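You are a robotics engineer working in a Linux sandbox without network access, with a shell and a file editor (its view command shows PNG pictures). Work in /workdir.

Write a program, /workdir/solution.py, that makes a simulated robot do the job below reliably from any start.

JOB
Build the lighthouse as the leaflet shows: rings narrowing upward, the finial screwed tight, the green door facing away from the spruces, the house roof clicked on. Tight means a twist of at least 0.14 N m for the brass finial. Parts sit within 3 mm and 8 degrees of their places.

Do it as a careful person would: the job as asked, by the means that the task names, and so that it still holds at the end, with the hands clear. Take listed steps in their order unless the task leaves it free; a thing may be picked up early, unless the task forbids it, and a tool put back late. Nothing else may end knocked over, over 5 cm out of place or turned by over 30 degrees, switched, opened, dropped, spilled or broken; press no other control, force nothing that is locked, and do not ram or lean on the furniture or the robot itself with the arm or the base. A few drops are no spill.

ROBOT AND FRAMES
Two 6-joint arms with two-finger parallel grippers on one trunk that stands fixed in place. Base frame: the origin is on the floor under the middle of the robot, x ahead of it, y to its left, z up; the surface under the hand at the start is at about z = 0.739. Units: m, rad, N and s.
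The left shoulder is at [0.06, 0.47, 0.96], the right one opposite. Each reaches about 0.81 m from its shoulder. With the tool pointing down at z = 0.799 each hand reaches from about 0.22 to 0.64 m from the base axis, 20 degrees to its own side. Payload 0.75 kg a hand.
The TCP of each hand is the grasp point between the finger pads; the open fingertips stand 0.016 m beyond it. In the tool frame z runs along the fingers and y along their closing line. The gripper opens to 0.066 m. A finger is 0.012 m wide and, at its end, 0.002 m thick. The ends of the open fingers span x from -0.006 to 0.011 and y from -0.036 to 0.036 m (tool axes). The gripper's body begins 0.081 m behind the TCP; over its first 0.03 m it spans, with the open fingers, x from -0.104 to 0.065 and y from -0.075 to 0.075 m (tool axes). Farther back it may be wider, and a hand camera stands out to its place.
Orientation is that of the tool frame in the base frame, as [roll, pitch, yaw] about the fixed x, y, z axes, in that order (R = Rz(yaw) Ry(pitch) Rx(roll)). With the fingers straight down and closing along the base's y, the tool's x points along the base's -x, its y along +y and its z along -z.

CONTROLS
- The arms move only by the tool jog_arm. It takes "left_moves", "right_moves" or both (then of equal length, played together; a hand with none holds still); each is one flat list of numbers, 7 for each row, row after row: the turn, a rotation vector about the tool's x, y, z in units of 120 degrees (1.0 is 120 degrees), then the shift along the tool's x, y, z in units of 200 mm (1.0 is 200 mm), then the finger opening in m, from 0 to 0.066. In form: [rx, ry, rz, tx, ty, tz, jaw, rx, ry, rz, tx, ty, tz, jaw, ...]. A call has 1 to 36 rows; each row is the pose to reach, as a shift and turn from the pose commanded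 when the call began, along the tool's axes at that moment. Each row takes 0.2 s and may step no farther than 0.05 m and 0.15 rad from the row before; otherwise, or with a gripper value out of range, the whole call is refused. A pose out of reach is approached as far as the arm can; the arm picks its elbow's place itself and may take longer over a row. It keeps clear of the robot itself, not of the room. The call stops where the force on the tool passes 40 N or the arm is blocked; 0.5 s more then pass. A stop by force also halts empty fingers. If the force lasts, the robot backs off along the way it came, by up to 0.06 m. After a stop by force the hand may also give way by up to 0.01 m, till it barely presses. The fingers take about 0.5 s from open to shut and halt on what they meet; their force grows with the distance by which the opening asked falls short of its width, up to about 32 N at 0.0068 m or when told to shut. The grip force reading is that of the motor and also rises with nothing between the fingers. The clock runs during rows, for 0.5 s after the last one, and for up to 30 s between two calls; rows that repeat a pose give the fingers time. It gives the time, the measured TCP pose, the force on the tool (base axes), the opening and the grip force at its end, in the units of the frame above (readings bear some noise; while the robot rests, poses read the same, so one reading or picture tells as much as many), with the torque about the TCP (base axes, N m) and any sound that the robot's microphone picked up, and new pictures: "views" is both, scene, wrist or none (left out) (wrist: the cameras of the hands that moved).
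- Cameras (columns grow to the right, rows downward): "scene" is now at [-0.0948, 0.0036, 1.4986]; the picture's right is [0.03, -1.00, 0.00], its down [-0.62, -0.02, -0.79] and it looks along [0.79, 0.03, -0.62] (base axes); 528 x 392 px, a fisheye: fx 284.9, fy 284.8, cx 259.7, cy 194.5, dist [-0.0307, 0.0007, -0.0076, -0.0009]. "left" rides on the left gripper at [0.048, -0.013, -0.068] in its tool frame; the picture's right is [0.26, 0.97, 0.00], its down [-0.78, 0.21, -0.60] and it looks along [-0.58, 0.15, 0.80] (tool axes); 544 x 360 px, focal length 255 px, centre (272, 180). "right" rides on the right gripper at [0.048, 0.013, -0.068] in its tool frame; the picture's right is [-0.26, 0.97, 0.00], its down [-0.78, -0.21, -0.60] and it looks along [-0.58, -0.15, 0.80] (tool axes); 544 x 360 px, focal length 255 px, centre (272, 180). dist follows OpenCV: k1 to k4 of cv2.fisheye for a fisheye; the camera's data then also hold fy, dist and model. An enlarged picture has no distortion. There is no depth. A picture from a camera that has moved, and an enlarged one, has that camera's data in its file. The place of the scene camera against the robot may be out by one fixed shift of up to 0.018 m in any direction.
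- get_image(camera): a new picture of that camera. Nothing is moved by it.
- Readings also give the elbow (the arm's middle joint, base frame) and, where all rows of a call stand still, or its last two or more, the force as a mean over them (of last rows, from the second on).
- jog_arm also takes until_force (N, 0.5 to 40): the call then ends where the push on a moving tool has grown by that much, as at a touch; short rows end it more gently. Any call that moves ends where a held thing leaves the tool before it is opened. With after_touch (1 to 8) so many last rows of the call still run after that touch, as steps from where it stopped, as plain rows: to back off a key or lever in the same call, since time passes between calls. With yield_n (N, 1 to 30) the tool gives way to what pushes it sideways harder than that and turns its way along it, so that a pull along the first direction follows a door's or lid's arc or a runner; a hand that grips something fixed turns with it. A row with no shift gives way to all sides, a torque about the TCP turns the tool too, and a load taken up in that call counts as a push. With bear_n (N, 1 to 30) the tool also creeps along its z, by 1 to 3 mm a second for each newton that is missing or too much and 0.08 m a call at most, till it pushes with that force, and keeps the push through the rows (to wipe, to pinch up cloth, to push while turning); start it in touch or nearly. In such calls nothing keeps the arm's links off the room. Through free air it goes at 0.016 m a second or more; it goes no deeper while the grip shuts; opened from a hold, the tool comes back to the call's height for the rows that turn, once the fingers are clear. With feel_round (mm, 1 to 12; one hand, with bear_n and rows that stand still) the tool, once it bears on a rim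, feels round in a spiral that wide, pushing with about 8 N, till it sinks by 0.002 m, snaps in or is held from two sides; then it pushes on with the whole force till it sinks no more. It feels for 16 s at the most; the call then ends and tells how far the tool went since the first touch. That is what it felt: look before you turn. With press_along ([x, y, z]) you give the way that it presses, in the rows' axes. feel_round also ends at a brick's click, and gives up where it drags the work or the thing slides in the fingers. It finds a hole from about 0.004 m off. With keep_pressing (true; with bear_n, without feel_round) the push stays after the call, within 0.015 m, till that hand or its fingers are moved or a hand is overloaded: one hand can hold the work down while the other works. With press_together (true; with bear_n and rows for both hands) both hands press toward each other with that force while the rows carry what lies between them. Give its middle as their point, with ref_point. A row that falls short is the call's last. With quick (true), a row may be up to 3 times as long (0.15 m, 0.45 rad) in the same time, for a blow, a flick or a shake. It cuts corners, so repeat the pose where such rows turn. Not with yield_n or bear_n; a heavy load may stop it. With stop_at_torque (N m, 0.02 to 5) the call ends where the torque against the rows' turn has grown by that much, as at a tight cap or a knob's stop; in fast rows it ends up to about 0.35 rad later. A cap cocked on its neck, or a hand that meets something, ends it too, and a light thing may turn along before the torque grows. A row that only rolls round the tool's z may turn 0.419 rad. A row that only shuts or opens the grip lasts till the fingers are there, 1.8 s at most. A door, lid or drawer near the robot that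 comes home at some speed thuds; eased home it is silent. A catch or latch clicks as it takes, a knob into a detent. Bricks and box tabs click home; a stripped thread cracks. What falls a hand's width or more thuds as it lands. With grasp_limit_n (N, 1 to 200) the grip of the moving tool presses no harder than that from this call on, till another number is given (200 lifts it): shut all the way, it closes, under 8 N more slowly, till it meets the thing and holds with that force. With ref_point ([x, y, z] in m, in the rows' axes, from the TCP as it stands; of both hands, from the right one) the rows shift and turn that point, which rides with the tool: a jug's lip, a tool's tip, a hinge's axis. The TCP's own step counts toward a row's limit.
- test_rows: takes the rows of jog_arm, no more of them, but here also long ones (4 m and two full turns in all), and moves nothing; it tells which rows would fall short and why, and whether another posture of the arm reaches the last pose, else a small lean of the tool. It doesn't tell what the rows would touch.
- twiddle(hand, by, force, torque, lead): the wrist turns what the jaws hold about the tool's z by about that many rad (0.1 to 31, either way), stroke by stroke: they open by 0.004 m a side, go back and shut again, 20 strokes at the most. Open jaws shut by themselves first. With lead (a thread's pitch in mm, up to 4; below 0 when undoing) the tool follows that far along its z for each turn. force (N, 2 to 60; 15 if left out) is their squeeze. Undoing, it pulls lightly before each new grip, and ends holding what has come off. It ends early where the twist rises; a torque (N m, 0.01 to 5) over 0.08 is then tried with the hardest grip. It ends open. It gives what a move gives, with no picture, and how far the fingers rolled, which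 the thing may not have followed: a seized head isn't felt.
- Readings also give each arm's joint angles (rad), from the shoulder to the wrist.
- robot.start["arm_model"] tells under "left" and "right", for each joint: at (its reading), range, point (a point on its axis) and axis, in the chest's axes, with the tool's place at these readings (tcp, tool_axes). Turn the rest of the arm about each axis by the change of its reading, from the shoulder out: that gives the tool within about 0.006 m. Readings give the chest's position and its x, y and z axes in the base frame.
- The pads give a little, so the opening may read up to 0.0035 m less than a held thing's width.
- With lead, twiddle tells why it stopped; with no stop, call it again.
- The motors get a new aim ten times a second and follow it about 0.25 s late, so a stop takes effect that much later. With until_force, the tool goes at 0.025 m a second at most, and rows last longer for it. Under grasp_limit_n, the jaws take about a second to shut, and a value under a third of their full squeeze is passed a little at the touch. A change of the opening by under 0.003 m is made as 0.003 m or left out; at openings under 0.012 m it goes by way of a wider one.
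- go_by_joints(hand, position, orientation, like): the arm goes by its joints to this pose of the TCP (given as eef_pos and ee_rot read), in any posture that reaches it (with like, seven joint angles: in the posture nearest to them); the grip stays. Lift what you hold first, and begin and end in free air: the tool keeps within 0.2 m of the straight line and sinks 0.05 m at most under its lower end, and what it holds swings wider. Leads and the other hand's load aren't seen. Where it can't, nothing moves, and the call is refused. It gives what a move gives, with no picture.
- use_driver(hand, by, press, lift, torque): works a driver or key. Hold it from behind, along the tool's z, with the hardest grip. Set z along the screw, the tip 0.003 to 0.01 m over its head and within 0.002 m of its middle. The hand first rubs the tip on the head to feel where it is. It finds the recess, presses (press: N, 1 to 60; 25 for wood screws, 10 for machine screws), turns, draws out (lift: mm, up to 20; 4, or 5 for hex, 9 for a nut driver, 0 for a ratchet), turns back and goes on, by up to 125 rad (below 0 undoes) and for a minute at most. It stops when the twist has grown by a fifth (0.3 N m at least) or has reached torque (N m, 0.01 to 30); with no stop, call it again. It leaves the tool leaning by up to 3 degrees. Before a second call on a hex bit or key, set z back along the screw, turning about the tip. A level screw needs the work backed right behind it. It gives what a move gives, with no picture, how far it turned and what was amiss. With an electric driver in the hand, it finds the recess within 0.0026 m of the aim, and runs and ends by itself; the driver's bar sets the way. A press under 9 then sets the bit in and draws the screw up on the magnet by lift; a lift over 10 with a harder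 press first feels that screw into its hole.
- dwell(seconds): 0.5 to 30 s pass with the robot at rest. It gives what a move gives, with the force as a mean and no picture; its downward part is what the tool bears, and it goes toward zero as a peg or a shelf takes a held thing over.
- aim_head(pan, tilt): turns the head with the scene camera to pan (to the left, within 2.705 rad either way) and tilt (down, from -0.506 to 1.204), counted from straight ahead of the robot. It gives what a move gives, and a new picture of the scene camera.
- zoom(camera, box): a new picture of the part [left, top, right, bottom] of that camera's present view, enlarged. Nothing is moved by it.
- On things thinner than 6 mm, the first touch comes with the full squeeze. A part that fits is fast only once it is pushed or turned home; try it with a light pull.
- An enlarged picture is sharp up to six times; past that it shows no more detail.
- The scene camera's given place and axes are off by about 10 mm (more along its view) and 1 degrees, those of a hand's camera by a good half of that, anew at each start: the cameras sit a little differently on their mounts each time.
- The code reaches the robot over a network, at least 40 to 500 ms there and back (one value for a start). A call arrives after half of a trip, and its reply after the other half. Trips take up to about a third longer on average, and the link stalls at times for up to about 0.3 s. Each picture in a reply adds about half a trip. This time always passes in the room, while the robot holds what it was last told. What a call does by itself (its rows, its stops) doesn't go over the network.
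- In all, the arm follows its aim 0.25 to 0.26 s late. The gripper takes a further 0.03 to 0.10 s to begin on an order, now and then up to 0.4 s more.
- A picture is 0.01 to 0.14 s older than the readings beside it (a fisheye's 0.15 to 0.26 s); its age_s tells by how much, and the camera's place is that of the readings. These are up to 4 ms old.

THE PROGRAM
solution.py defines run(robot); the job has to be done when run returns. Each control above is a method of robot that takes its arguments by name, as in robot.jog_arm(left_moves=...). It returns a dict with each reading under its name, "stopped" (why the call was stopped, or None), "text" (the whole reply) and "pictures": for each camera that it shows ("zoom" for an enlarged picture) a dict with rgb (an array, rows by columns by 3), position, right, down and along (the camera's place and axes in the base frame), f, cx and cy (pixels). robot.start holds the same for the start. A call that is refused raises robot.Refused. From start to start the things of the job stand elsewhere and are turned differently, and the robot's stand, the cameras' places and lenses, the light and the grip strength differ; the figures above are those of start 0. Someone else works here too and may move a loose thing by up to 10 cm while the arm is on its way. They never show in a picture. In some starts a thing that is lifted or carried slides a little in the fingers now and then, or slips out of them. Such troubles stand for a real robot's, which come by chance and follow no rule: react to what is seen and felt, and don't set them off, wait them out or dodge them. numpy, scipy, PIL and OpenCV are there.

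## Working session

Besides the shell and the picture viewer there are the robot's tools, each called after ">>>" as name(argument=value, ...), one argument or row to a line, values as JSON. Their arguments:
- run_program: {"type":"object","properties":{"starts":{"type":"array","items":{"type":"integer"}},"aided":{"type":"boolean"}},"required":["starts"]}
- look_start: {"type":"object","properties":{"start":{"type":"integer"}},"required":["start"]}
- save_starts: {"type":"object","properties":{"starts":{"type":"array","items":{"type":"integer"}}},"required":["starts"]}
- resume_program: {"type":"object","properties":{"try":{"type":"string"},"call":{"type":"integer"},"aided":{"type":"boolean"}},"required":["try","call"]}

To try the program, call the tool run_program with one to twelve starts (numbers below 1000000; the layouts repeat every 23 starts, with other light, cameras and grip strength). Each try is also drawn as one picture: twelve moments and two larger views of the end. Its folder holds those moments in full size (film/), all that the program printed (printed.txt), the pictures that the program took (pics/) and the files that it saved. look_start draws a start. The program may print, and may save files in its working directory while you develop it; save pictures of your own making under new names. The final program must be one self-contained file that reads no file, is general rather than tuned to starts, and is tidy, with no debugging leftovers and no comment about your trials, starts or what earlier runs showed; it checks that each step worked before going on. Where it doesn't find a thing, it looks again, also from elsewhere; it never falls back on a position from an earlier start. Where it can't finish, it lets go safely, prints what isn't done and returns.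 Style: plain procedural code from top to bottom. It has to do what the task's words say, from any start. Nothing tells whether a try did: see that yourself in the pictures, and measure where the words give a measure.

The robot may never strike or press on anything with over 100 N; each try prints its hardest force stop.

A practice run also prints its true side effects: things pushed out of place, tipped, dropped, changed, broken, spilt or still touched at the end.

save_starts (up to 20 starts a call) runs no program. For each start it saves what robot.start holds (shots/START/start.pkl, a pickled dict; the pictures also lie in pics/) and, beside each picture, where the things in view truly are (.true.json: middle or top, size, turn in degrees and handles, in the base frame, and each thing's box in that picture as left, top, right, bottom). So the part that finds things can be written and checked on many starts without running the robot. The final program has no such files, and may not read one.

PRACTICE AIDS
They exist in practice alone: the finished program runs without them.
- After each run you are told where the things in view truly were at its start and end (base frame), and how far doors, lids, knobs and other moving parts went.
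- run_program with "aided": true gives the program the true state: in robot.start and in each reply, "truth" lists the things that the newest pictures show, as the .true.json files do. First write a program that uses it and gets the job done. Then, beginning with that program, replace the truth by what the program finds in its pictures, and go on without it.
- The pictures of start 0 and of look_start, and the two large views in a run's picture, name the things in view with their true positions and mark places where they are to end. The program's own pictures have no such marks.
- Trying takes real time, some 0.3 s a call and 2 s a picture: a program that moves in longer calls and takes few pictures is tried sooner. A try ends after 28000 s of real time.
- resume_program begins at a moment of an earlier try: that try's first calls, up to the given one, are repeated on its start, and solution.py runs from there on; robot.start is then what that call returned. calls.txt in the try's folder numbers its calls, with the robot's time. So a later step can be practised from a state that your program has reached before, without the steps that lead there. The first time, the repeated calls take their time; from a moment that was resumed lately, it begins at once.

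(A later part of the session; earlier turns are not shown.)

```bash
cd /workdir && cat src/10_geometry.py src/22_kit.py src/40_arm.py src/42_room.py
```

```text
import itertools
from types import SimpleNamespace

import cv2
import numpy as np
from scipy.spatial import ConvexHull, cKDTree
from scipy.spatial.transform import Rotation
from scipy.stats import siegelslopes

# ---------------------------------------------------------------- poses

X, Y, Z = np.eye(3)
MM = 1e-3
DEG = np.pi / 180
norm = np.linalg.norm
inv = np.linalg.inv
CUBE_TURNS = Rotation.create_group('O').as_matrix()


def turn(vector):
    """Rotation matrix of a rotation vector."""
    return cv2.Rodrigues(np.asarray(vector, float))[0]


def turn_vector(R):
    """Rotation vector of a rotation matrix or pose."""
    v = np.array([R[2, 1] - R[1, 2], R[0, 2] - R[2, 0], R[1, 0] - R[0, 1]]) / 2
    if norm(v) < 1e-3 and np.trace(R[:3, :3]) > 0:
        return v
    return cv2.Rodrigues(np.ascontiguousarray(R[:3, :3]))[0].ravel()


def pose(R=np.eye(3), p=(0, 0, 0)):
    T = np.zeros(np.broadcast_shapes(np.shape(R)[:-2], np.shape(p)[:-1]) + (4, 4))
    T[..., :3, :3], T[..., :3, 3], T[..., 3, 3] = R, p, 1
    return T


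def apply(T, points):
    return np.asarray(points) @ T[:3, :3].T + T[:3, 3]


def shifted(T, by):
    return pose(T[..., :3, :3], T[..., :3, 3] + by)


def nudged(T, x):
    """T shifted by x[:3] and turned about its own origin by x[3:6], along the outer axes."""
    return pose(turn(x[3:6]) @ T[:3, :3], T[:3, 3] + x[:3])


def level_nudge(T, x):
    """T shifted along the table by x[:2] and turned about the vertical by x[2]."""
    return nudged(T, np.array([x[0], x[1], 0, 0, 0, x[2]]))


def scaled(T, s):
    return T * [s, s, s, 1]


def unit(v):
    return v / np.maximum(norm(v, axis=-1, keepdims=True), 1e-12)


def angle_between(a, b):
    return np.arccos(np.clip(unit(a) @ unit(b), -1, 1))


def shortest_turn(a, b):
    """The smallest rotation that takes direction a to direction b."""
    return turn(unit(np.cross(a, b) + 1e-9 * X) * angle_between(a, b))


# ---------------------------------------------------------------- the kit, in mm at full size

USUAL_SIZE = 0.96
DECK, ROD_STEP, ROD_TOP, POCKET_DEPTH, MAT_THICKNESS = 22.6, 216.6, 227, 5, 18
ROD, BELL_HOLE, HOUSE_POCKET, SHED_POCKET = (-79, 31.4), (-63, -56.6), (11, -26.6), (87, -38.6)
SPRUCE_HOLES = [(11, 59.4), (59, 57.4), (99, 23.4)]


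def ledge_mesh():
    corners = [(-125.3, 57.6), (-128.7, -33.2), (-93.1, -82.4), (18.5, -88.4), (111.4, -74.7), (128.8, -17.4),
               (123.1, 51.2), (74.9, 87.4), (-70.4, 89.5)]
    levels = [(0, 0, 3.8), (1, 0, 3.8), (1, 0, DECK - 2.5), (1, 1.75, DECK), (0, 0, DECK)]
    slab = loft([np.insert(k * rounded(corners, 20, inset), 2, z, 1) for k, inset, z in levels], [SHADE, SHADE, STONE, STONE])
    holes = [lathe([(0, DECK), (8.5, DECK), (6.5, DECK - 1), (0, DECK - 1)], [STONE, STONE, DARK], at, 16)
             for at in [BELL_HOLE, *SPRUCE_HOLES]]
    floor = DECK - POCKET_DEPTH
    pockets = [block([(0, 0, DECK), (l + 2, w + 2, DECK), (l, w, DECK - 1), (l, w, floor), (0, 0, floor)],
                     [STONE, STONE, SHADE, SHADE], at) for l, w, at in ((57.6, 41.4, HOUSE_POCKET), (31.8, 25.5, SHED_POCKET))]
    return join(slab, MAST, *map(dent, holes + pockets))


def mat_mesh():
    mesh = block([(0, 0, 0), (260, 250, 0), (260, 250, MAT_THICKNESS), (0, 0, MAT_THICKNESS)], [DARK, DARK, MAT])
    return showing(mesh, mesh['V'][mesh['edges'], 2].min(1) > 0)


def leaflet_mesh(a, b):
    """The leaflet on its stand, leaning back from the line between a and b."""
    back = unit(np.cross(b - a, Z))
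    ring = np.array([0 * Z, 280 * Z + 150 * back, 170 * back])
    return loft([end / MM + ring * k + ring.mean(0) * (1 - k) for end, k in ((a, 0), (a, 1), (b, 1), (b, 0))], SHADE)


def fingers_mesh(gap):
    sections = [(-66, -25, 30, 6.3, 28), (-57, -25, 32, 6.3, 28), (-42.6, -21.1, 20.7, 5.1, 26.3), (16, -1.3, 8.9, 0, 0.5)]
    rings = np.array([[(a, inner, z), (b, inner, z), (b, outer, z), (a, outer, z)] for z, a, b, inner, outer in sections])
    rings = np.array([rings[0] * 0 + rings[0].mean(0), *rings, rings[0] * 0 + rings[-1].mean(0)]) + Y * gap / 2 / MM
    mesh = join(loft(rings, DARK), loft(rings[:, ::-1] * [1, -1, 1], DARK))
    return {**mesh, 'sharp': mesh['sharp'] & False}


def house_mesh():
    walls = block([(0, 0, 0.3), (56, 40, 0.3), (56, 40, 35.8), (30.8, 18.6, 35.8), (30.8, 18.6, 26), (0, 0, 26)], WHITE)
    windows = [patch(side * x, y, 21, 7.7, 11, DARK) for side in (-1, 1) for x, y in ((16, -20.1), (12, 20.1))]
    return join(walls, patch(0, -20.1, 14, 10.8, 24, GREEN), *windows)


def shed_mesh():
    return join(block([(0, 0, 0), (30, 24, 0), (30, 24, 24), (0, 0, 24)], WHITE), patch(0, -12.1, 9.5, 5.8, 17, RED),
                prism([(-14, 24), (14, 24), (14, 26.7), (0, 37), (-14, 26.7)], 31, BLACK))


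def roof_mesh():
    body = prism([(-23, 0), (23, 0), (23, 7.7), (0, 23.4), (-23, 7.7)], 58, RED)
    mouth = np.array([(1, 0, 23.4), (1, 1, 19), (-1, 1, 19), (-1, 0, 23.4), (-1, -1, 19), (1, -1, 19)]) * [6.45, 6.45, 1]
    flue = loft([mouth * 0 + Z * 23.4, mouth, mouth * [1, 1, 0] + Z * 5, mouth * 0 + Z * 5], RED)
    flue['N'][:6] *= -1
    flue['sharp'] &= flue['sides'].max(1) >= 6
    return join(body, flue, block([(0, 0, -8), (30, 18, -8), (30, 18, 0), (0, 0, 0)], RED))


def window_mesh():
    bars = [lathe([(0, 2), (0.1, 2), (0.1, 26), (0, 26)], WIRE, 16.8 * about_z[:2], 3)
            for about_z in (turn(Z * k * np.pi / 4)[0] for k in range(8))]
    return join(hoop(33.8, 1.2), hoop(33.8, 26.8), *bars)


def ring_mesh(k):
    return tube([(54 - 2.8 * k, 0.3), (51.2 - 2.8 * k, 20.7)], (RED, WHITE)[k % 2])


MAST = lathe([(0, DECK), (9.8, DECK), (9.8, 211.9), (5.8, ROD_STEP), (5.8, 226), (3.8, ROD_TOP), (0, ROD_TOP)], BRASS, ROD, 24)
LEDGE = ledge_mesh()
PAD = mat_mesh()
LEDGE_RIM, PAD_RIM = (ConvexHull(mesh['V'][:, :2]).equations for mesh in (LEDGE, PAD))
RINGS = [f'{size} {colour} ring' for size in ('large', 'medium', 'small') for colour in ('red', 'white')]
MESHES = {
    'bell post': lathe([(0, 0), (4.2, 0), (6.2, 1), (6.2, 12), (16, 12), (16, 31.6), (9, 35), (5.2, 35), (5.2, 41.5), (21.6, 41.5),
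                        (15.7, 45.7), (12.5, 55.3), (5.7, 59.4), (0, 59.4)], [WOOD] * 3 + [WHITE] * 4 + [BLACK] + [BRASS] * 5, n=24),
    'spruce': lathe([(0, 0), (4.4, 0), (6.2, 1), (6.2, 12), (11, 12), (11, 19.2), (28, 19.2), (28, 29.3), (18.6, 39.3), (23, 39.3),
                     (22.2, 45.3), (13.2, 55.2), (16, 55.2), (1.8, 73.6), (0, 73.6)], [WOOD] * 3 + [BARK] * 2 + [GREEN] * 9, n=24),
    'shed': shed_mesh(),
    'house': house_mesh(),
    'roof': roof_mesh(),
    'chimney': block([(0, 0, 0), (11.7, 11.7, 0), (11.7, 11.7, 34), (7.1, 7.1, 34), (0, 0, 34)], [BRICK] * 3 + [SHADE]),
    'plinth': tube([(58, 0.5), (55.5, 11.7)], GREY),
    **{name: ring_mesh(k) for k, name in enumerate(RINGS)},
    'gallery': join(tube([(52, 0), (53, 8)], [BLACK, DARK] * 2), hoop(52, 17.8)),
    'lens': tube([(24.4, 0.3), (26, 6), (26, 18), (24.4, 23.7)], AMBER),
    'window': window_mesh(),
    'dome': tube([(42, 0.3), (42, 8), (19.1, 19.8)], RED),
    'finial': lathe([(0, 9), (7, 9), (7, 0), (21, 0), (21, 10.7), (8, 12.5), (12.3, 16), (12.5, 20), (8, 23.4), (0, 24.5)], BRASS),
}
BLURRED = {**MESHES, 'gallery': lathe([(0, 0), (53, 0), (53, 19.5), (0, 19.5)], [BLACK, DARK, BLACK])}


# ---------------------------------------------------------------- the parts, in the leaflet's order

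ROUND = 24
PEGGED = ('bell post', 'spruce', 'roof')
HOUSE_FOOT = DECK - POCKET_DEPTH
# Name, place on the ledge, height there, depth of its socket, turns that leave it as it was,
# and grips (closing axis, width, height, reluctance).
STEPS = [
    ('bell post', BELL_HOLE, DECK - 12, 12, ROUND, [(Y, 16, 23, 0), (Y, 18, 45, 3)]),
    *[('spruce', hole, DECK - 12, 12, ROUND, [(Y, 28, 25, 0), (Y, 22.6, 42, 1.5), (Y, 15, 57, 4)]) for hole in SPRUCE_HOLES],
    ('shed', SHED_POCKET, HOUSE_FOOT, POCKET_DEPTH, 1, [(X, 30.5, 17, 0), (Y, 28, 25, 1), (Z, 37, 18.5, 2)]),
    ('house', HOUSE_POCKET, HOUSE_FOOT, POCKET_DEPTH, 1, [(Y, 40, 20, 0), (X, 56, 20, 0), (Z, 36, 18, 2)]),
    ('roof', HOUSE_POCKET, HOUSE_FOOT + 36, 8, 2, [(X, 58, 9, 0), (Y, 46, 4, 1)]),
    ('chimney', HOUSE_POCKET, HOUSE_FOOT + 41, 18.4, 4, [(Y, 11.7, 26, 0), (Y, 11.7, 14, 1)]),
    ('plinth', ROD, DECK, 0, ROUND, [(Y, 57, 6, 0)]),
    *[(name, ROD, DECK + 12 + 21 * k, 0, ROUND, [(Y, 53 - 2.8 * k, 10, 0)]) for k, name in enumerate(RINGS)],
    ('gallery', ROD, DECK + 138, 0, ROUND, [(Y, 53, 6, 0)]),
    ('lens', ROD, DECK + 146, 0, ROUND, [(Y, 26, 14, 0), (Z, 24, 12, 2)]),
    ('window', ROD, DECK + 146, 24, ROUND, [(Y, 34, 17, 0)]),
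    ('dome', ROD, DECK + 174, 0, ROUND, [(Y, 42, 4, 0)]),
    ('finial', ROD, DECK + 194, 10, ROUND, [(Y, 21, 5.5, 0), (Y, 12.4, 18, 3)]),
]


def faces_of(V, is_round):
    """The directions that point down when corners V, given from their centre of weight, rest firmly on a table."""
    normals = ConvexHull(V).equations[:, :3]
    if is_round:
        normals = np.outer(norm(normals[:, :2], axis=1), X) + normals * Z
    tipped = about(2, np.arange(8) * np.pi / 4) @ unit(Z + 0.5 * X)
    faces = []
    for n in sorted(normals, key=lambda n: (V @ n).max()):
        if all(n @ face < 0.98 for face in faces) and (V @ shortest_turn(Z, n) @ tipped.T).max(0).min() > (V @ n).max() - 0.3 * MM:
            faces.append(n)
    return faces


def new_part(step, size):
    name, at, height, socket, turns, grips = step
    mesh, blurred = (dict(meshes[name], V=meshes[name]['V'] * size) for meshes in (MESHES, BLURRED))
    a, b, c = mesh['V'][mesh['F']].transpose(1, 0, 2)
    area = norm(np.cross(b - a, c - a), axis=1)
    middle = area @ (a + b + c) / 3 / area.sum() * Z
    grasps, widths, costs = grasps_of(grips, size)
    return SimpleNamespace(
        name=name, mesh=mesh, blurred=blurred, middle=middle, radius=norm(mesh['V'] - middle, axis=1).max(),
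        paints=np.flatnonzero(np.bincount(mesh['paint'], area * (mesh['paint'] != DARK)) > 0.25 * area.sum()),
        shell=shell(mesh['V'], 2 * MM), faces=faces_of(mesh['V'] - middle, turns == ROUND), round=turns == ROUND,
        seat=np.array([*at, height]) * MM * size, socket=(socket or ROD_STEP - height) * MM * size, on_rod=at == ROD,
        turns=pose(about(2, np.arange(turns) * 2 * np.pi / turns)), grasps=grasps, widths=widths, costs=costs,
        T=None, seen=[], base=None, done=False)


def new_kit(size):
    parts = [new_part(step, size) for step in STEPS]
    for below, part in zip(parts, parts[1:]):
        if (below.seat[:2] == part.seat[:2]).all():
            part.base = below
    return parts


# ---------------------------------------------------------------- the arms' geometry

HANDS = ('left', 'right')
SIDE = dict(left=1, right=-1)
SHOULDER = {hand: np.array([0.06, 0.47 * SIDE[hand], 0.96]) for hand in HANDS}
UPPER_ARM, CRANK, FOREARM, HAND_LENGTH = 0.30585, 0.19596, 0.3, 0.1997
WRIST_TO_TOOL = np.array([[0., 0, 1], [0, 1, 0], [-1, 0, 0]])
DOWN = np.diag([-1., 1, -1])
LOWEST = np.array([-2.9, -1.7, 0.45, -2.9, 0.22, -2.9])
HIGHEST = np.array([2.9, 1.2, 2.7, 2.9, 2.1, 2.9])
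WIDE = 0.066


def about(axis, angle):
    """Rotations about coordinate axis 0, 1 or 2."""
    i, j = (axis + 1) % 3, (axis + 2) % 3
    R = np.zeros(np.shape(angle) + (3, 3))
    R[..., axis, axis] = 1
    R[..., i, i] = R[..., j, j] = np.cos(angle)
    R[..., j, i] = np.sin(angle)
    R[..., i, j] = -R[..., j, i]
    return R


def tool(p, heading, lean=0.0, roll=0.0):
    """Tool pose at p whose fingers lean from straight down toward a heading."""
    return pose(about(2, heading) @ about(1, -lean) @ DOWN @ about(2, roll), p)


def links(hand, q):
    """Tool pose, elbow and wrist at joint angles q."""
    q = np.moveaxis(q, -1, 0)
    waist = about(2, q[0])
    elbow = SHOULDER[hand] + UPPER_ARM * (waist @ about(1, q[1] + CRANK))[..., 2]
    forearm = waist @ about(1, q[1] + q[2] - np.pi / 2)
    wrist = elbow + FOREARM * forearm[..., 0]
    R = forearm @ about(0, q[3]) @ about(1, q[4]) @ about(0, q[5])
    return pose(R @ WRIST_TO_TOOL, wrist + HAND_LENGTH * R[..., 0]), elbow, wrist


def joints_for(hand, T):
    """Joint angles for tool poses; beyond reach, the arm comes out stretched."""
    x, y, z = np.moveaxis(T[..., :3, 3] - HAND_LENGTH * T[..., :3, 2] - SHOULDER[hand], -1, 0)
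    span = np.clip(np.sqrt(x * x + y * y + z * z), 0.1, UPPER_ARM + FOREARM - 1e-6)
    rise = np.arctan2(np.hypot(x, y), z) - np.arccos((UPPER_ARM ** 2 + span ** 2 - FOREARM ** 2) / (2 * UPPER_ARM * span))
    bend = np.arccos((span ** 2 - UPPER_ARM ** 2 - FOREARM ** 2) / (2 * UPPER_ARM * FOREARM))
    waist = np.arctan2(y, x)
    M = about(1, np.pi / 2 - rise - bend) @ about(2, -waist) @ T[..., :3, :3] @ WRIST_TO_TOOL.T
    return np.stack([waist, rise - CRANK, bend + CRANK, np.arctan2(M[..., 1, 0], -M[..., 2, 0]),
                     np.arccos(np.clip(M[..., 0, 0], -1, 1)), np.arctan2(M[..., 0, 1], M[..., 0, 2])], -1)


def leeway(q):
    """How far (rad) joint angles are from the nearest limit."""
    return np.minimum(q - LOWEST, HIGHEST - q).min(-1)


def jacobian(hand, q, point=(0, 0, 0)):
    """How a point of the tool moves with each joint."""
    T = links(hand, q + 1e-6 * np.eye(7, 6))[0]
    P = T[:, :3, :3] @ point + T[:, :3, 3]
    return (P[:6] - P[6]) / 1e-6


def weight_torque(hand, q):
    """Torque of the arm's own weight at each joint."""
    T, elbow, wrist = links(hand, q[..., None, :] + 1e-6 * np.eye(7, 6))
    energy = 8.5 * elbow[..., 2] + 7.8 * wrist[..., 2] + 3.7 * T[..., 2, 3]
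    return (energy[..., 6:] - energy[..., :6]) / 1e-6


# ---------------------------------------------------------------- keeping clear of things

NO_LOAD = np.zeros((0, 4))


def surface(V, F, spacing):
    """Points spread evenly over triangles, and the triangle of each."""
    a, b, c = V[F].transpose(1, 0, 2)
    area = np.cumsum(norm(cross(b - a, c - a), axis=1)) / 2
    k = np.arange(0.5, area[-1] / spacing ** 2)
    face = np.searchsorted(area, k * spacing ** 2)
    u = np.sqrt(1 - (area[face] - k * spacing ** 2) / np.diff(area, prepend=0)[face])[:, None]
    v = (k * 0.618034 % 1)[:, None]
    return a[face] * (1 - u) + u * (b[face] * (1 - v) + c[face] * v), face


def shell(V, spacing):
    """Points on the convex hull of corners."""
    hull = ConvexHull(V, qhull_options='QJ')
    return np.concatenate([V[hull.vertices], surface(V, hull.simplices, spacing)[0]])


def gripper_balls(hand, gap):
    """Centres and radii of balls that fill the gripper, in the tool's frame."""
    balls = []
    for z in (15, 12.5, 9, 5.5, 1.5, -3.5, -10, -18, -28, -42, -58):
        t = (16 - z) / 58.6
        r = np.clip(10.6 * t, 1.2, 11)
        across = np.linspace(-1.3 - 19.8 * t + r, max(8.9 + 11.8 * t, 42 * t - 21) - r, 4)
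        balls += [(x, side * (gap / 2 / MM + 5 * t + r), z, r) for x in across for side in (-1, 1)]
    balls += [(x, y, -86, 17) for x in (-9, 7) for y in range(-63, 64, 18)]
    balls += [(x, y, -116, 22) for x in range(-95, 0, 22) for y in (-8, 8)]
    balls += [(52, -14 * SIDE[hand], -75, 19), (30, -10 * SIDE[hand], -85, 15), (-5, 0, -160, 42)]
    return np.array(balls) * MM


def furniture(w):
    """Points on the ledge, the leaflet and the mats."""
    return np.concatenate([apply(w.ledge, surface(LEDGE['V'], LEDGE['F'], 2 * MM)[0]), shell(leaflet_mesh(*w.leaflet)['V'], 5 * MM),
                           *(apply(T, surface(PAD['V'], PAD['F'][PAD['N'][:, 2] > -0.5], 2 * MM)[0]) for T in w.mats)])


def obstacles(w, without=None):
    clouds = [apply(part.T, part.shell) for part in w.parts if part is not without and part.T is not None]
    return cKDTree(np.concatenate([w.furniture, *clouds]))


def clearance(w, room, hand, q, gap, load=NO_LOAD, enough=0.03):
    """For each row of joint angles, how far arm, gripper and load keep from the table and the obstacles in room."""
    T, elbow, wrist = links(hand, q)
    balls = np.concatenate([gripper_balls(hand, gap), load])
    along = np.linspace(0, 1, 9)[:, None]
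    centres = np.concatenate([balls[:, :3] @ T[:, :3, :3].transpose(0, 2, 1) + T[:, None, :3, 3],
                              wrist[:, None] * (1 - along) + elbow[:, None] * along], 1)
    radii = np.append(balls[:, 3], [0.045] * len(along))
    trunk = np.maximum(centres[..., 0] - 0.17, centres[..., 2] - 0.82)
    free = np.minimum((np.minimum(centres[..., 2] - w.table, trunk) - radii).min(1), enough)
    for low, high in ((0, 0.005), (0.005, 0.012), (0.012, 0.025), (0.025, 0.05)):
        some = (radii >= low) & (radii < high)
        distances = room.query(centres[:, some], distance_upper_bound=radii[some].max() + enough)[0]
        free = np.minimum(free, (distances - radii[some]).min(1))
    return free


def spaced(hand, knots, step, ease=False):
    """Joint angles along straight stretches between knots, about step (m, or a third of a rad) apart."""
    knots = np.array(knots)
    t = np.linspace(0, len(knots) - 1, 20 * len(knots) - 19)
    fine = np.stack([np.interp(t, range(len(knots)), column) for column in knots.T], 1)
    moves = np.diff(links(hand, fine)[0], axis=0)
    lengths = np.max([norm(moves[:, :3, 3], axis=1), norm(moves[:, :3, :3], axis=(1, 2)) / 4.3,
                      np.abs(np.diff(fine, axis=0)).max(1) / 5], 0)
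    run = np.concatenate([[0], np.cumsum(lengths + 1e-9)])
    at = np.linspace(0, 1, int(run[-1] / step) + 2)
    if ease:
        at = np.convolve(np.pad(at, 3, 'edge'), np.ones(4) / 4, 'valid')
    return np.stack([np.interp(at * run[-1], run, column) for column in fine.T], 1)


def withdrawn(hand, q, up, back):
    """Joint angles with the tool raised and drawn toward the shoulder."""
    T = links(hand, q)[0]
    return np.clip(joints_for(hand, shifted(T, up * Z - back * about(2, q[0])[:, 0])), LOWEST, HIGHEST)


def route(w, room, arm, goal):
    """Knots of a way to the joint angles goal that keeps well clear of everything, or else of the roomiest way."""
    best = (-np.inf,)
    for up, back in sorted(itertools.product((0, 0.04, 0.1, 0.18, 0.28), (0, 0.06, 0.14, 0.24)), key=sum):
        first, last = withdrawn(arm.hand, arm.q, up, back), withdrawn(arm.hand, goal, up, back)
        for via in ([last], [first], [first, last]) if up + back else ([],):
            path = spaced(arm.hand, [arm.q, *via, goal], 0.015)
            free = clearance(w, room, arm.hand, path, max(arm.gap, arm.jaw), arm.load)
            widening = np.arange(len(path)) * 2.5 * MM - 2 * MM
            spare = (free - np.minimum(0.028, np.minimum(free[0] + widening, free[-1] + widening[::-1]))).min()
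            if spare > best[0]:
                best = spare, [*via, goal]
            if spare > 0:
                return best[1]
    return best[1]
```

```bash
cd /workdir && cat src/45_motion.py src/60_plan.py exp/head.py exp/nofin.py mk.sh
```

```text
# ---------------------------------------------------------------- moving the soft arms

PLAY = np.array([3, 17, 7.5, 3, 3, 3.5]) * 1e-3  # rad by which friction holds each joint back
GIVE = np.array([0, 3.1, 1.5, 6, 8, 0]) * 1e-3  # rad by which each joint sinks under 1 N m of the arm's weight
# Spreads of what the readings do not show: the joints' zeros, their bending under load, the base's height and tilt.
FLAWS = np.array([8, 10, 10, 30, 30, 50, 1.5, 2, 3, 3, 2, 8, 8]) * 1e-3


class Mishap(Exception):
    """A step has not gone as planned."""


def read_pose(reply, hand):
    roll, pitch, yaw = reply[hand + '_ee_rot']
    return pose(about(2, yaw) @ about(1, pitch) @ about(0, roll), reply[hand + '_eef_pos'])


def new_arm(hand, start):
    angles = joints_for(hand, read_pose(start, hand))
    picture = prepare(start['pictures'][hand])
    return SimpleNamespace(hand=hand, command=links(hand, angles - GIVE * weight_torque(hand, angles))[0], jaw=WIDE,
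                           flaws=0 * FLAWS, bias=np.zeros(6), play=0.8 * PLAY, way=np.zeros(6), gain=np.ones(3),
                           load=NO_LOAD, held=None, mount=inv(read_pose(start, hand)) @ picture['given'])


def true_pose(hand, angles, flaws):
    T = links(hand, angles + flaws[:6] + np.pad(flaws[6:10], 1) * weight_torque(hand, angles))[0]
    return pose(turn([*flaws[11:13], 0]), SHOULDER[hand] + flaws[10] * Z) @ shifted(T, -SHOULDER[hand])


def true_angles(arm, angles):
    """The joint angles at which a flawless arm would have its tool where this one has it at these readings."""
    return joints_for(arm.hand, true_pose(arm.hand, angles, arm.flaws))


def read_angles(arm, q):
    """The readings at which the tool is where a flawless arm has it at q."""
    base = pose(turn([*arm.flaws[11:13], 0]), SHOULDER[arm.hand] + arm.flaws[10] * Z)
    angles = joints_for(arm.hand, shifted(inv(base) @ links(arm.hand, q)[0], SHOULDER[arm.hand])) - arm.flaws[:6]
    return angles - np.pad(arm.flaws[6:10], 1) * weight_torque(arm.hand, angles)


def note(w, reply):
    """Takes the arms' state from a reply."""
    for hand, arm in w.arms.items():
        arm.angles = joints_for(hand, read_pose(reply, hand))
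        arm.q = true_angles(arm, arm.angles)
        arm.tcp, arm.gap = links(hand, arm.q)[0], reply[hand + '_finger_gap']
        arm.force = np.array(reply.get(hand + '_mean force', reply[hand + '_contact_force']))
        arm.torque = np.array(reply[hand + '_torque'])
    w.reply = reply
    return reply


def send(w, arm, commands, **options):
    """Plays commanded joint angles as rows of jog_arm."""
    knots = [joints_for(arm.hand, arm.command), *np.clip(commands, LOWEST - 0.12, HIGHEST + [0.1, 0.015, 0.1, 0.1, 0.08, 0.1])]
    poses = links(arm.hand, np.concatenate([spaced(arm.hand, pair, 0.047)[1:] for pair in zip(knots, knots[1:])]))[0]
    for k in range(0, len(poses), 36):
        rows = [[*turn_vector(T) / (120 * DEG), *T[:3, 3] / 0.2, arm.jaw] for T in inv(arm.command) @ poses[k:k + 36]]
        reply = note(w, w.robot.jog_arm(**{arm.hand + '_moves': np.ravel(rows).tolist()}, **options))
        arm.command = poses[k:k + 36][-1]
        if reply['stopped'] or 'out of reach' in reply['text']:
            arm.command, arm.aim, arm.bias = read_pose(reply, arm.hand), arm.q, np.zeros(6)
            raise Mishap(reply['stopped'] or 'a pose was out of reach')


def lag(arm, angles, way):
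    """How far the joints read from their commands; way tells, from -1 to 1, how each is pulled against its friction."""
    return GIVE * weight_torque(arm.hand, angles) - arm.play * way + arm.bias


def drive(w, arm, knots, step, **options):
    """Moves through true joint angles, leading each joint by its lag; returns the readings to be expected."""
    path = read_angles(arm, spaced(arm.hand, knots, step, ease=step > 0.01))
    ways = [arm.way]
    for change in np.diff(path, axis=0):
        ways.append(np.clip(ways[-1] + change / 0.0015, -1, 1))
    arm.way, arm.aim = ways[-1], knots[-1]
    commands = (path - lag(arm, path, np.array(ways)))[1:]
    send(w, arm, [*commands, commands[-1]], **options)
    return path[-1]


def follow(w, arm, knots, step=0.04):
    """Moves through free air and learns from where the joints come to rest."""
    expected = drive(w, arm, [arm.q, *knots], step)
    miss = np.clip(arm.angles - expected, -0.05, 0.05) * (np.abs(arm.way) > 0.9)
    arm.bias = arm.bias + 0.6 * miss
    arm.play = np.clip(arm.play - 0.2 * np.clip(miss, -0.01, 0.01) * arm.way, 0.2 * PLAY, 2 * PLAY)


def line(hand, q, T):
    """Joint angles along the straight way of the tool from q to T."""
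    start = links(hand, q)[0]
    x = np.append((T - start)[:3, 3], turn_vector(T @ inv(start)))
    return joints_for(hand, np.array([nudged(start, x * t) for t in np.linspace(0, 1, 9)[1:]]))


def move(w, arm, T, step=0.004):
    follow(w, arm, line(arm.hand, arm.q, T), step)


def onward(w, arm, shifts, step=0.002):
    """Moves on from the last aim by one shift after another, wherever the tool is held back."""
    knots = [arm.aim]
    for shift in shifts:
        knots += list(line(arm.hand, knots[-1], shifted(links(arm.hand, knots[-1])[0], shift)))
    drive(w, arm, knots, step)


def travel(w, arm, goal, room=None):
    follow(w, arm, route(w, room or obstacles(w), arm, goal), 0.04 if arm.held is None else 0.03)


def grip(w, arm, jaw, force=200):
    arm.jaw = jaw
    send(w, arm, [joints_for(arm.hand, arm.command)] * 2, grasp_limit_n=force)


def park(w, arm):
    """Takes an arm out of the way, where it is also told its pose afresh."""
    goal = joints_for(arm.hand, tool([0.25, 0.68 * SIDE[arm.hand], 1.0], 40 * DEG * SIDE[arm.hand]))
    if np.abs(goal - arm.q).max() > 0.2:
        follow(w, arm, [goal] if w.furniture is None else route(w, obstacles(w), arm, goal))
        arm.command, arm.bias = links(arm.hand, goal)[0], np.zeros(6)
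        note(w, w.robot.go_by_joints(hand=arm.hand, position=arm.command[:3, 3].tolist(), like=list(w.reply[arm.hand + '_joint angles']),
                                     orientation=Rotation.from_matrix(arm.command[:3, :3]).as_euler('xyz').tolist()))


# ---------------------------------------------------------------- choosing grasps

HOVER = 0.018


def grasps_of(grips, size):
    """Poses of the tool in a part's frame, the width that each holds, and a cost for holding less firmly."""
    poses, widths, costs = [], [], []
    for (axis, width, height, reluctance), side, pitch, (depth, higher) in itertools.product(
            grips, (1, -1), np.arange(-150, 180, 7.5), ((5, 0), (11, 0), (11, 2.5), (11, 5), (11, 8), (13, 0))):
        up = X if axis[2] else Z
        R = np.column_stack([np.cross(side * axis, -up), side * axis, -up]) @ about(1, pitch * DEG)
        poses.append(pose(R, (height * size * Z + higher * up - R @ [3.3, 0, depth]) * MM))
        widths.append(width * size * MM)
        costs.append(reluctance + 0.12 * higher + 0.004 * depth ** 2 + 0.5 * (pitch / 90) ** 2 + 0.06 * max(0, width * size - 48))
    return np.array(poses), np.array(widths), np.array(costs)


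def goal_of(w, part):
    """A part's place: on the ledge, or on the house as this really stands."""
    if part.base and part.base.done and not part.on_rod:
        T = part.base.T
        return pose(shortest_turn(T[:3, 2], Z) @ T[:3, :3], apply(T, part.seat - part.base.seat))
    return scaled(w.ledge, 1 / w.size) @ pose(p=part.seat)


def entry(w, part):
    """How far above its place a part comes clear of its socket or the rod."""
    return ROD_TOP * MM * w.size - part.seat[2] if part.on_rod else part.socket


def opening(width):
    return min(WIDE, width + 0.012)


def way_in(T, rise):
    """Tool poses at a grasp T, backed off from it along the fingers, and raised over it."""
    backed = [shifted(T, -back * T[..., :3, 2]) for back in (0, 0.012, 0.028, 0.05)]
    return np.stack(backed + [shifted(T, share * rise * Z) for share in (0.2, 0.45, 0.7, 1)], -3)


def station(w, part, T, rise=0.04, toll=0.0, seat=None):
    """A pose of a part, with a first estimate of what each hand, grasp and turn of it costs there."""
    tools = T @ part.turns @ part.grasps[:, None]
    corners = np.array([(x, y, z) for x, half, z in ((-112, 25, -97), (65, 4, -62), (0, 75, -72)) for y in (-half, half)]) * MM
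    clear = (tools[..., 2, :3] @ corners.T).min(-1) + tools[..., 2, 3] > w.table + 5 * MM
    costs = np.full((2, *clear.shape), np.inf)
    for cost, hand in zip(costs, HANDS):
        q = joints_for(hand, way_in(tools[clear], rise)[:, [0, 3, 5, 7]])
        spare = leeway(q).min(1)
        strain = 6 * np.maximum(0.4 - spare, 0) ** 2 + 0.08 * (q[:, 0, 3] ** 2 + 0.3 * q[:, 0, 5] ** 2)
        cost[clear] = np.where(spare > 0, toll + strain + 0.5 * (1 + tools[clear][:, 2, 2]), np.inf)
    return SimpleNamespace(T=T, rise=rise, seat=seat, costs=costs.reshape(-1, len(part.turns)), checked=set())


def leg_of(part, stop, choice):
    """The hand, the grasp's number and the tool's pose for the cheapest turn of a choice."""
    hand, k = divmod(choice, len(part.grasps))
    return HANDS[hand], k, stop.T @ part.turns[stop.costs[choice].argmin()] @ part.grasps[k]


def check(w, room, part, stop, choice):
    """Adds to the costs of a choice at a station for coming close to things; tells whether it was checked before."""
    known = True
    while (choice, (spin := stop.costs[choice].argmin())) not in stop.checked and np.isfinite(stop.costs[choice, spin]):
        hand, k, T = leg_of(part, stop, choice)
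        q = joints_for(hand, way_in(T, stop.rise))
        free = clearance(w, room, hand, q[:1], opening(part.widths[k]), enough=0.008)[0]
        if free > 0.5 * MM:
            free = clearance(w, room, hand, q, opening(part.widths[k]), enough=0.008).min()
        stop.costs[choice, spin] += 1.5 * MM / free - 0.15 if free > 0.5 * MM and leeway(q).min() > 0 else np.inf
        stop.checked.add((choice, spin))
        known = False
    return known


def cheapest_chain(w, room, part, start, rests, goals):
    """The cheapest series of legs (choice, from, to) that brings a part from start to a goal by way of up to two rests."""
    stops = [start, *rests, *goals]
    table = np.array([stop.costs.min(1) for stop in stops])
    while True:
        reached, trail, best = np.where(np.arange(len(stops)) == 0, 0, np.inf), [], (np.inf,)
        for legs in range(1, 4 if rests else 2):
            taking = reached[:, None] + table
            putting = taking.min(0) + np.tile(part.costs, 2) + table
            reached = putting.min(1)
            trail.append((taking.argmin(0), putting.argmin(1)))
            end = len(stops) - len(goals) + reached[-len(goals):].argmin()
            best = min(best, (reached[end], legs, end))
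            reached[-len(goals):] = np.inf
        if np.isinf(best[0]):
            return np.inf, []
        chain, end = [], best[2]
        for sources, choices in trail[:best[1]][::-1]:
            chain.insert(0, (choices[end], sources[choices[end]], end))
            end = chain[0][1]
        ends = [(choice, k) for choice, *pair in chain for k in pair]
        if all([check(w, room, part, stops[k], choice) for choice, k in ends]):
            return best[0], [(choice, stops[a], stops[b]) for choice, a, b in chain]
        for choice, k in ends:
            table[k, choice] = stops[k].costs[choice].min()


def free_spots(w, part):
    """Points on the table and near the edges of the mats where a part can be set down with room round it."""
    grid = np.stack(np.meshgrid(np.arange(0.29, 0.6, 0.01), np.arange(-0.5, 0.5, 0.01), w.table), -1).reshape(-1, 3)
    things = [apply(other.T, other.shell) for other in w.parts if other is not part and other.T is not None]
    room = cKDTree(np.concatenate([w.leaflet, *things])[:, :2]).query(grid[:, :2])[0]
    for k, (T, rim, top) in enumerate(slabs(w)):
        beyond = outside(rim, apply(inv(T), grid))
        on_mat = (beyond < -0.6 * part.radius - 0.012) & (k > 0)
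        room = np.where(on_mat, room, np.minimum(room, beyond))
        grid[on_mat, 2] += top * w.size
    crowding = 4 * np.maximum(part.radius + 0.045 - room, 0) + (room < part.radius + 0.012)
    wishes = [(0.33, 0), (0.36, 0.25), (0.36, -0.25), *(apply(T, -0.1 * X)[:2] for T in w.mats)]
    return grid[np.unique([np.argmin(norm(grid[:, :2] - wish, axis=1) + crowding) for wish in wishes])]


def rests_for(w, part):
    """Stations at which a part can be set down and taken anew; a peg may stand in another's hole meanwhile."""
    rests = [station(w, part, goal_of(w, other), toll=2, seat=other) for other in w.parts
             if other is not part and not other.done and other.seat[2] == part.seat[2] and part.round and not part.on_rod]
    for spot, face in itertools.product(free_spots(w, part), part.faces):
        rolls = part.round and abs(face[2]) < 0.9
        for heading in np.arange(0, 360, 30 if rolls or not part.round else 360) * DEG:
            R = about(2, heading) @ shortest_turn(face, -Z)
            T = pose(R, spot - R @ part.middle + Z * ((part.shell - part.middle) @ face).max())
            rests.append(station(w, part, T, toll=1 + 0.5 * rolls))
    return rests


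def goals_for(w, part):
    """Stations at a part's place; a part on the rod may be let go above it if the hand has no room."""
    return [station(w, part, shifted(goal_of(w, part), up * Z), entry(w, part) + HOVER - up, 50 * up, part)
            for up in (0, 0.01, 0.025, 0.045, 0.07, 0.1) if up == 0 or up < part.socket - 0.01]


def plan(w, part):
    """The first leg of the best way to bring a part to its place."""
    room, start, goals = obstacles(w, part), station(w, part, part.T), goals_for(w, part)
    cost, chain = cheapest_chain(w, room, part, start, [], goals)
    if cost > 6:
        cost, chain = cheapest_chain(w, room, part, start, rests_for(w, part), goals)
    return cost, chain


def hardest_first(w, group):
    """Parts whose order is free, sorted by what each would cost if it came last."""
    costs = []
    for part in group:
        later = SimpleNamespace(**vars(w))
        later.parts = [SimpleNamespace(**{**vars(other), 'T': goal_of(w, other), 'done': True})
                       if other is not part and k < len(group) else other for k, other in enumerate(w.parts)]
        cost = 0 if part.T is None else plan(later, part)[0]
        costs.append(min(cost, 50) + 10 * norm(goal_of(w, part)[:3, 3] - SHOULDER['right']))
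    return [group[k] for k in np.argsort(costs)[::-1]]




import pickle, time, os, sys, traceback, builtins
cv2.setNumThreads(1)
np.set_printoptions(linewidth=200, suppress=True, precision=1)
LOG = []; TR = open('trace.txt', 'a', buffering=1) if os.getcwd() != '/workdir' else None; T0 = time.time(); SHORT = []
def tr(*a): builtins.print(len(LOG) - 1, *a, file=TR)
def print(*a): tr('PRINT', *a); SHORT.append(f'{len(LOG) - 1} ' + ' '.join(map(str, a))[:70])
def extra(r):
    return ' | '.join(l for l in r['text'].split('\n') if not l.startswith(('time_s', 'left_', 'right_', 'left joints', 'right joints', 'chest', 'head pan', 'taken', 'stops so')) and 'times; it has' not in l)
class Logged:
    def __init__(s, robot):
        s.r = robot; s.start = robot.start; s.Refused = robot.Refused; LOG.append(('start', {}, s.slim(robot.start), 0))
    def slim(s, r):
        r = dict(r); r['pictures'] = {c: {k: v for k, v in p.items() if k != 'rgb'} for c, p in r.get('pictures', {}).items()}; return r
    def __getattr__(s, name):
        def f(**kw):
            t = time.time()
            try: r = getattr(s.r, name)(**kw)
            except s.Refused as e: LOG.append((name, kw, dict(text='REFUSED ' + str(e), pictures={}), 0)); tr('REFUSED', name, e); raise
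            LOG.append((name, kw, s.slim(r), time.time() - t))
            if extra(r): tr('   ~', name, extra(r)[:300])
            return r
        return f
def light(pic): return {k: (np.uint8(np.clip(v, 0, 255)) if k == 'rgb' else v) for k, v in pic.items() if isinstance(k, str) and k != 'tone'}
def save(w, name):
    seen = [p.seen for p in w.parts]
    for p in w.parts: p.seen = [1] * len(p.seen); p.found = None
    big = [{k: vars(p).pop(k) for k in ('mesh', 'blurred', 'shell', 'grasps', 'widths', 'costs')} for p in w.parts]
    pickle.dump({k: v for k, v in vars(w).items() if k not in ('robot', 'reply', 'furniture', 'lens')}, open(name, 'wb'))
    for p, s, b in zip(w.parts, seen, big): p.seen = s; vars(p).update(b)
    if not os.path.exists('scene.pkl') and any(seen): pickle.dump((w.lens, light(next(s for s in seen[::-1] if s)[0])), open('scene.pkl', 'wb'))
def restore(robot, folder, call):
    w = SimpleNamespace(**pickle.load(open(f'{folder}/w{call}.pkl', 'rb')), robot=robot); w.furniture = furniture(w)
    w.lens, scene = pickle.load(open(f'{folder}/scene.pkl', 'rb')); scene['rgb'] = np.float32(scene['rgb']); fresh = new_kit(w.size)
    for p in w.parts:
        q = next(q for q in fresh if q.name == p.name and norm(q.seat[:2] - p.seat[:2]) < .005)
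        vars(p).update({k: v for k, v in vars(q).items() if k not in ('T', 'seen', 'base', 'done')}); p.seen = [scene] * len(p.seen[:1])
    if robot: note(w, robot.start if 'left_eef_pos' in robot.start else robot.dwell(seconds=0.5))
    return w
IMS = []
def shot(sights, text):
    for pic in {id(s['pic']): s['pic'] for s in sights}.values():
        S = [s for s in sights if s['pic'] is pic]; uv = np.concatenate([s['line']['uv'] for s in S]); size = 240
        if len(uv): c = (uv.min(0) + uv.max(0)) / 2; half = (uv.max(0) - uv.min(0)).max() / 2 + 20
        else: c = np.array(pic['rgb'].shape[1::-1]) / 2; half = c[0]
        k = size / 2 / half; A = np.array([[k, 0, size / 2 - k * c[0]], [0, k, size / 2 - k * c[1]]])
        im = cv2.warpAffine(pic['rgb'], A, (size, size), flags=cv2.INTER_LINEAR).clip(0, 255).astype(np.uint8)
        for s in S:
            for p, hh in zip(s['line']['uv'], s['hit']):
                q = A @ [*p, 1]; cv2.circle(im, (int(q[0] * 16), int(q[1] * 16)), 9, (0, 255, 255) if hh > 0.5 else (255, 0, 255), -1, cv2.LINE_AA, 4)
        cv2.putText(im, f'{len(LOG) - 1} {text}', (3, 14), 0, 0.42, (255, 255, 0), 1, cv2.LINE_AA); IMS.append((len(LOG) - 1, text, cv2.imencode('.jpg', im)[1]))
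def diff(T, U, at=0 * Z): return f'{(apply(T, at) - apply(U, at)) / MM} {turn_vector(T @ inv(U)) / DEG}'
def wrap(name, before=None, after=None):
    f = globals()[name]
    def g(*a, **k):
        b = before(*a, **k) if before else None; r = f(*a, **k)
        if after: after(r, b, *a, **k)
        return r
    globals()[name] = g
def _mount(w, part): tr('=====', part.name, f'{time.time() - T0:.0f}s'); save(w, f'w{len(LOG) - 1}.pkl'); return len(LOG)
wrap('mount', _mount, lambda r, b, w, part: None if part.done else print('NOT DONE', part.name))
def _plan(r, b, w, part):
    d = ''
    for choice, a, b in r[1]:
        h, k, A = leg_of(part, a, choice); B = leg_of(part, b, choice)[2]; d += f' g{k // 528}.{k % 6}{h[0]}{np.arccos(-A[2, 2]) / DEG * np.sign(A[2, 0]):.0f}>{np.arccos(-B[2, 2]) / DEG * np.sign(B[2, 0]):.0f}' + ('R' if b.seat is None else f'G{(b.T - goal_of(w, part))[2, 3] / MM:.0f}' if b.seat is part else 'H')
    tr('plan', part.name, f'{r[0]:.1f}', d)
wrap('plan', None, _plan)
def _refine(r, b, w, part, pics, T):
    if 'hand' in pics[-1]: tr('inspect', diff(r.T, T, part.middle), f'{r.support:.2f} tilt {np.arccos(min(r.T[2, 2], 1)) / DEG:.0f}'); shot(r.sights[-1:], f'insp {r.support:.2f}')
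wrap('refine', None, _refine)
wrap('find_parts', lambda w, *a: [p for p in w.parts if p.T is None], lambda r, b, w, *a: [(tr('found', p.name, None if p.T is None else f'{p.T[:3, 3] / MM} tilt {np.arccos(min(p.T[2, 2], 1)) / DEG:.0f} {p.found.support:.2f}'), p.T is None or shot(p.found.sights, 'found ' + p.name)) for p in b])
wrap('grip', None, lambda r, b, w, arm, jaw, *a: tr('grip', jaw, a, f'gap {arm.gap / MM:.1f}', 'off', (inv(links(arm.hand, arm.aim)[0]) @ arm.tcp)[:3, 3] / MM, 'F', arm.force))
wrap('look_in_hand', lambda w, arm, *a: arm.held, lambda r, b, w, arm, part, pic: (tr('inhand', diff(arm.held, b, part.middle), f'{r.score:.2f}'), shot(r.sights, f'hand {r.score:.2f}')))
wrap('look_at_seat', None, lambda r, b, w, arm, *a: (tr('seat', diff(r.change, np.eye(4), arm.tcp[:3, 3]), [(len(s['hit']), round(float(s['support']), 2)) for s in r.sights]), shot(r.sights, f'seat {r.support:.2f}')))
REF = [np.eye(4)]
def _enter(w, arm, T, *a): REF[0] = T; tr('enter q', np.round(arm.q, 2).tolist(), f'give {give_of(arm) / MM:.2f}')
wrap('enter', _enter); wrap('set_down', _enter)
wrap('approach', None, lambda r, b, w, arm, T, h: tr('  appr', (arm.tcp - REF[0])[:3, 3] / MM, 'aim', (T - REF[0])[:2, 3] / MM, 'rot', turn_vector(arm.tcp @ inv(T)) / DEG, 'F', arm.force))
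wrap('onward', None, lambda r, b, w, arm, s, *a: tr('  on', np.round(np.sum(s, 0)[2] / MM, 1), (arm.tcp - REF[0])[:3, 3] / MM, 'lag', round((arm.tcp - links(arm.hand, arm.aim)[0])[2, 3] / MM, 1), 'F', arm.force))
wrap('sits', None, lambda r, b, part, T, goal, *a: tr('sits', r, diff(T, goal, part.middle)))
wrap('watch_ledge', None, lambda r, b, w: r > .7 * MM and (print if r > 3 * MM else tr)(f'ledge moved {r / MM:.1f}'))
wrap('confirm', None, lambda r, b, w, arm, part: (tr('confirm', part.done, [round(float(s['support']), 2) for s in r.sights]), shot(r.sights, f'conf {part.done}'), part.done or print('unconfirmed', part.name)))
wrap('calibrate', None, lambda r, b, w, *a: tr('calibrated', np.round(r, 2).tolist(), w.size, w.table, *[a.flaws * 1e3 for a in w.arms.values()]))
def guarded(body):
    def run(robot):
        try: body(Logged(robot))
        except Exception: tr(traceback.format_exc()); SHORT.append(traceback.format_exc()[-500:])
        pickle.dump(LOG, open('log.pkl', 'wb')); pickle.dump(IMS, open('ims.pkl', 'wb')); TR.flush()
        builtins.print(f'{len(LOG)} calls {time.time() - T0:.0f}s;', '; '.join(SHORT)[-900:])
    return run
run = guarded(run)
def screw_on(w, arm, part, goal):
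    w.goal = goal; save(w, f'w{len(LOG) - 1}.pkl'); raise SystemError('finial')
#!/bin/bash
# mk.sh [exp] : build solution.py from src (+ exp/head.py + exp/NAME.py)
cd /workdir; cat src/*.py > solution.py
[ -n "$1" ] && cat exp/head.py $(for e in "$@"; do echo exp/$e.py; done) >> solution.py
python3 -c "import solution"
```

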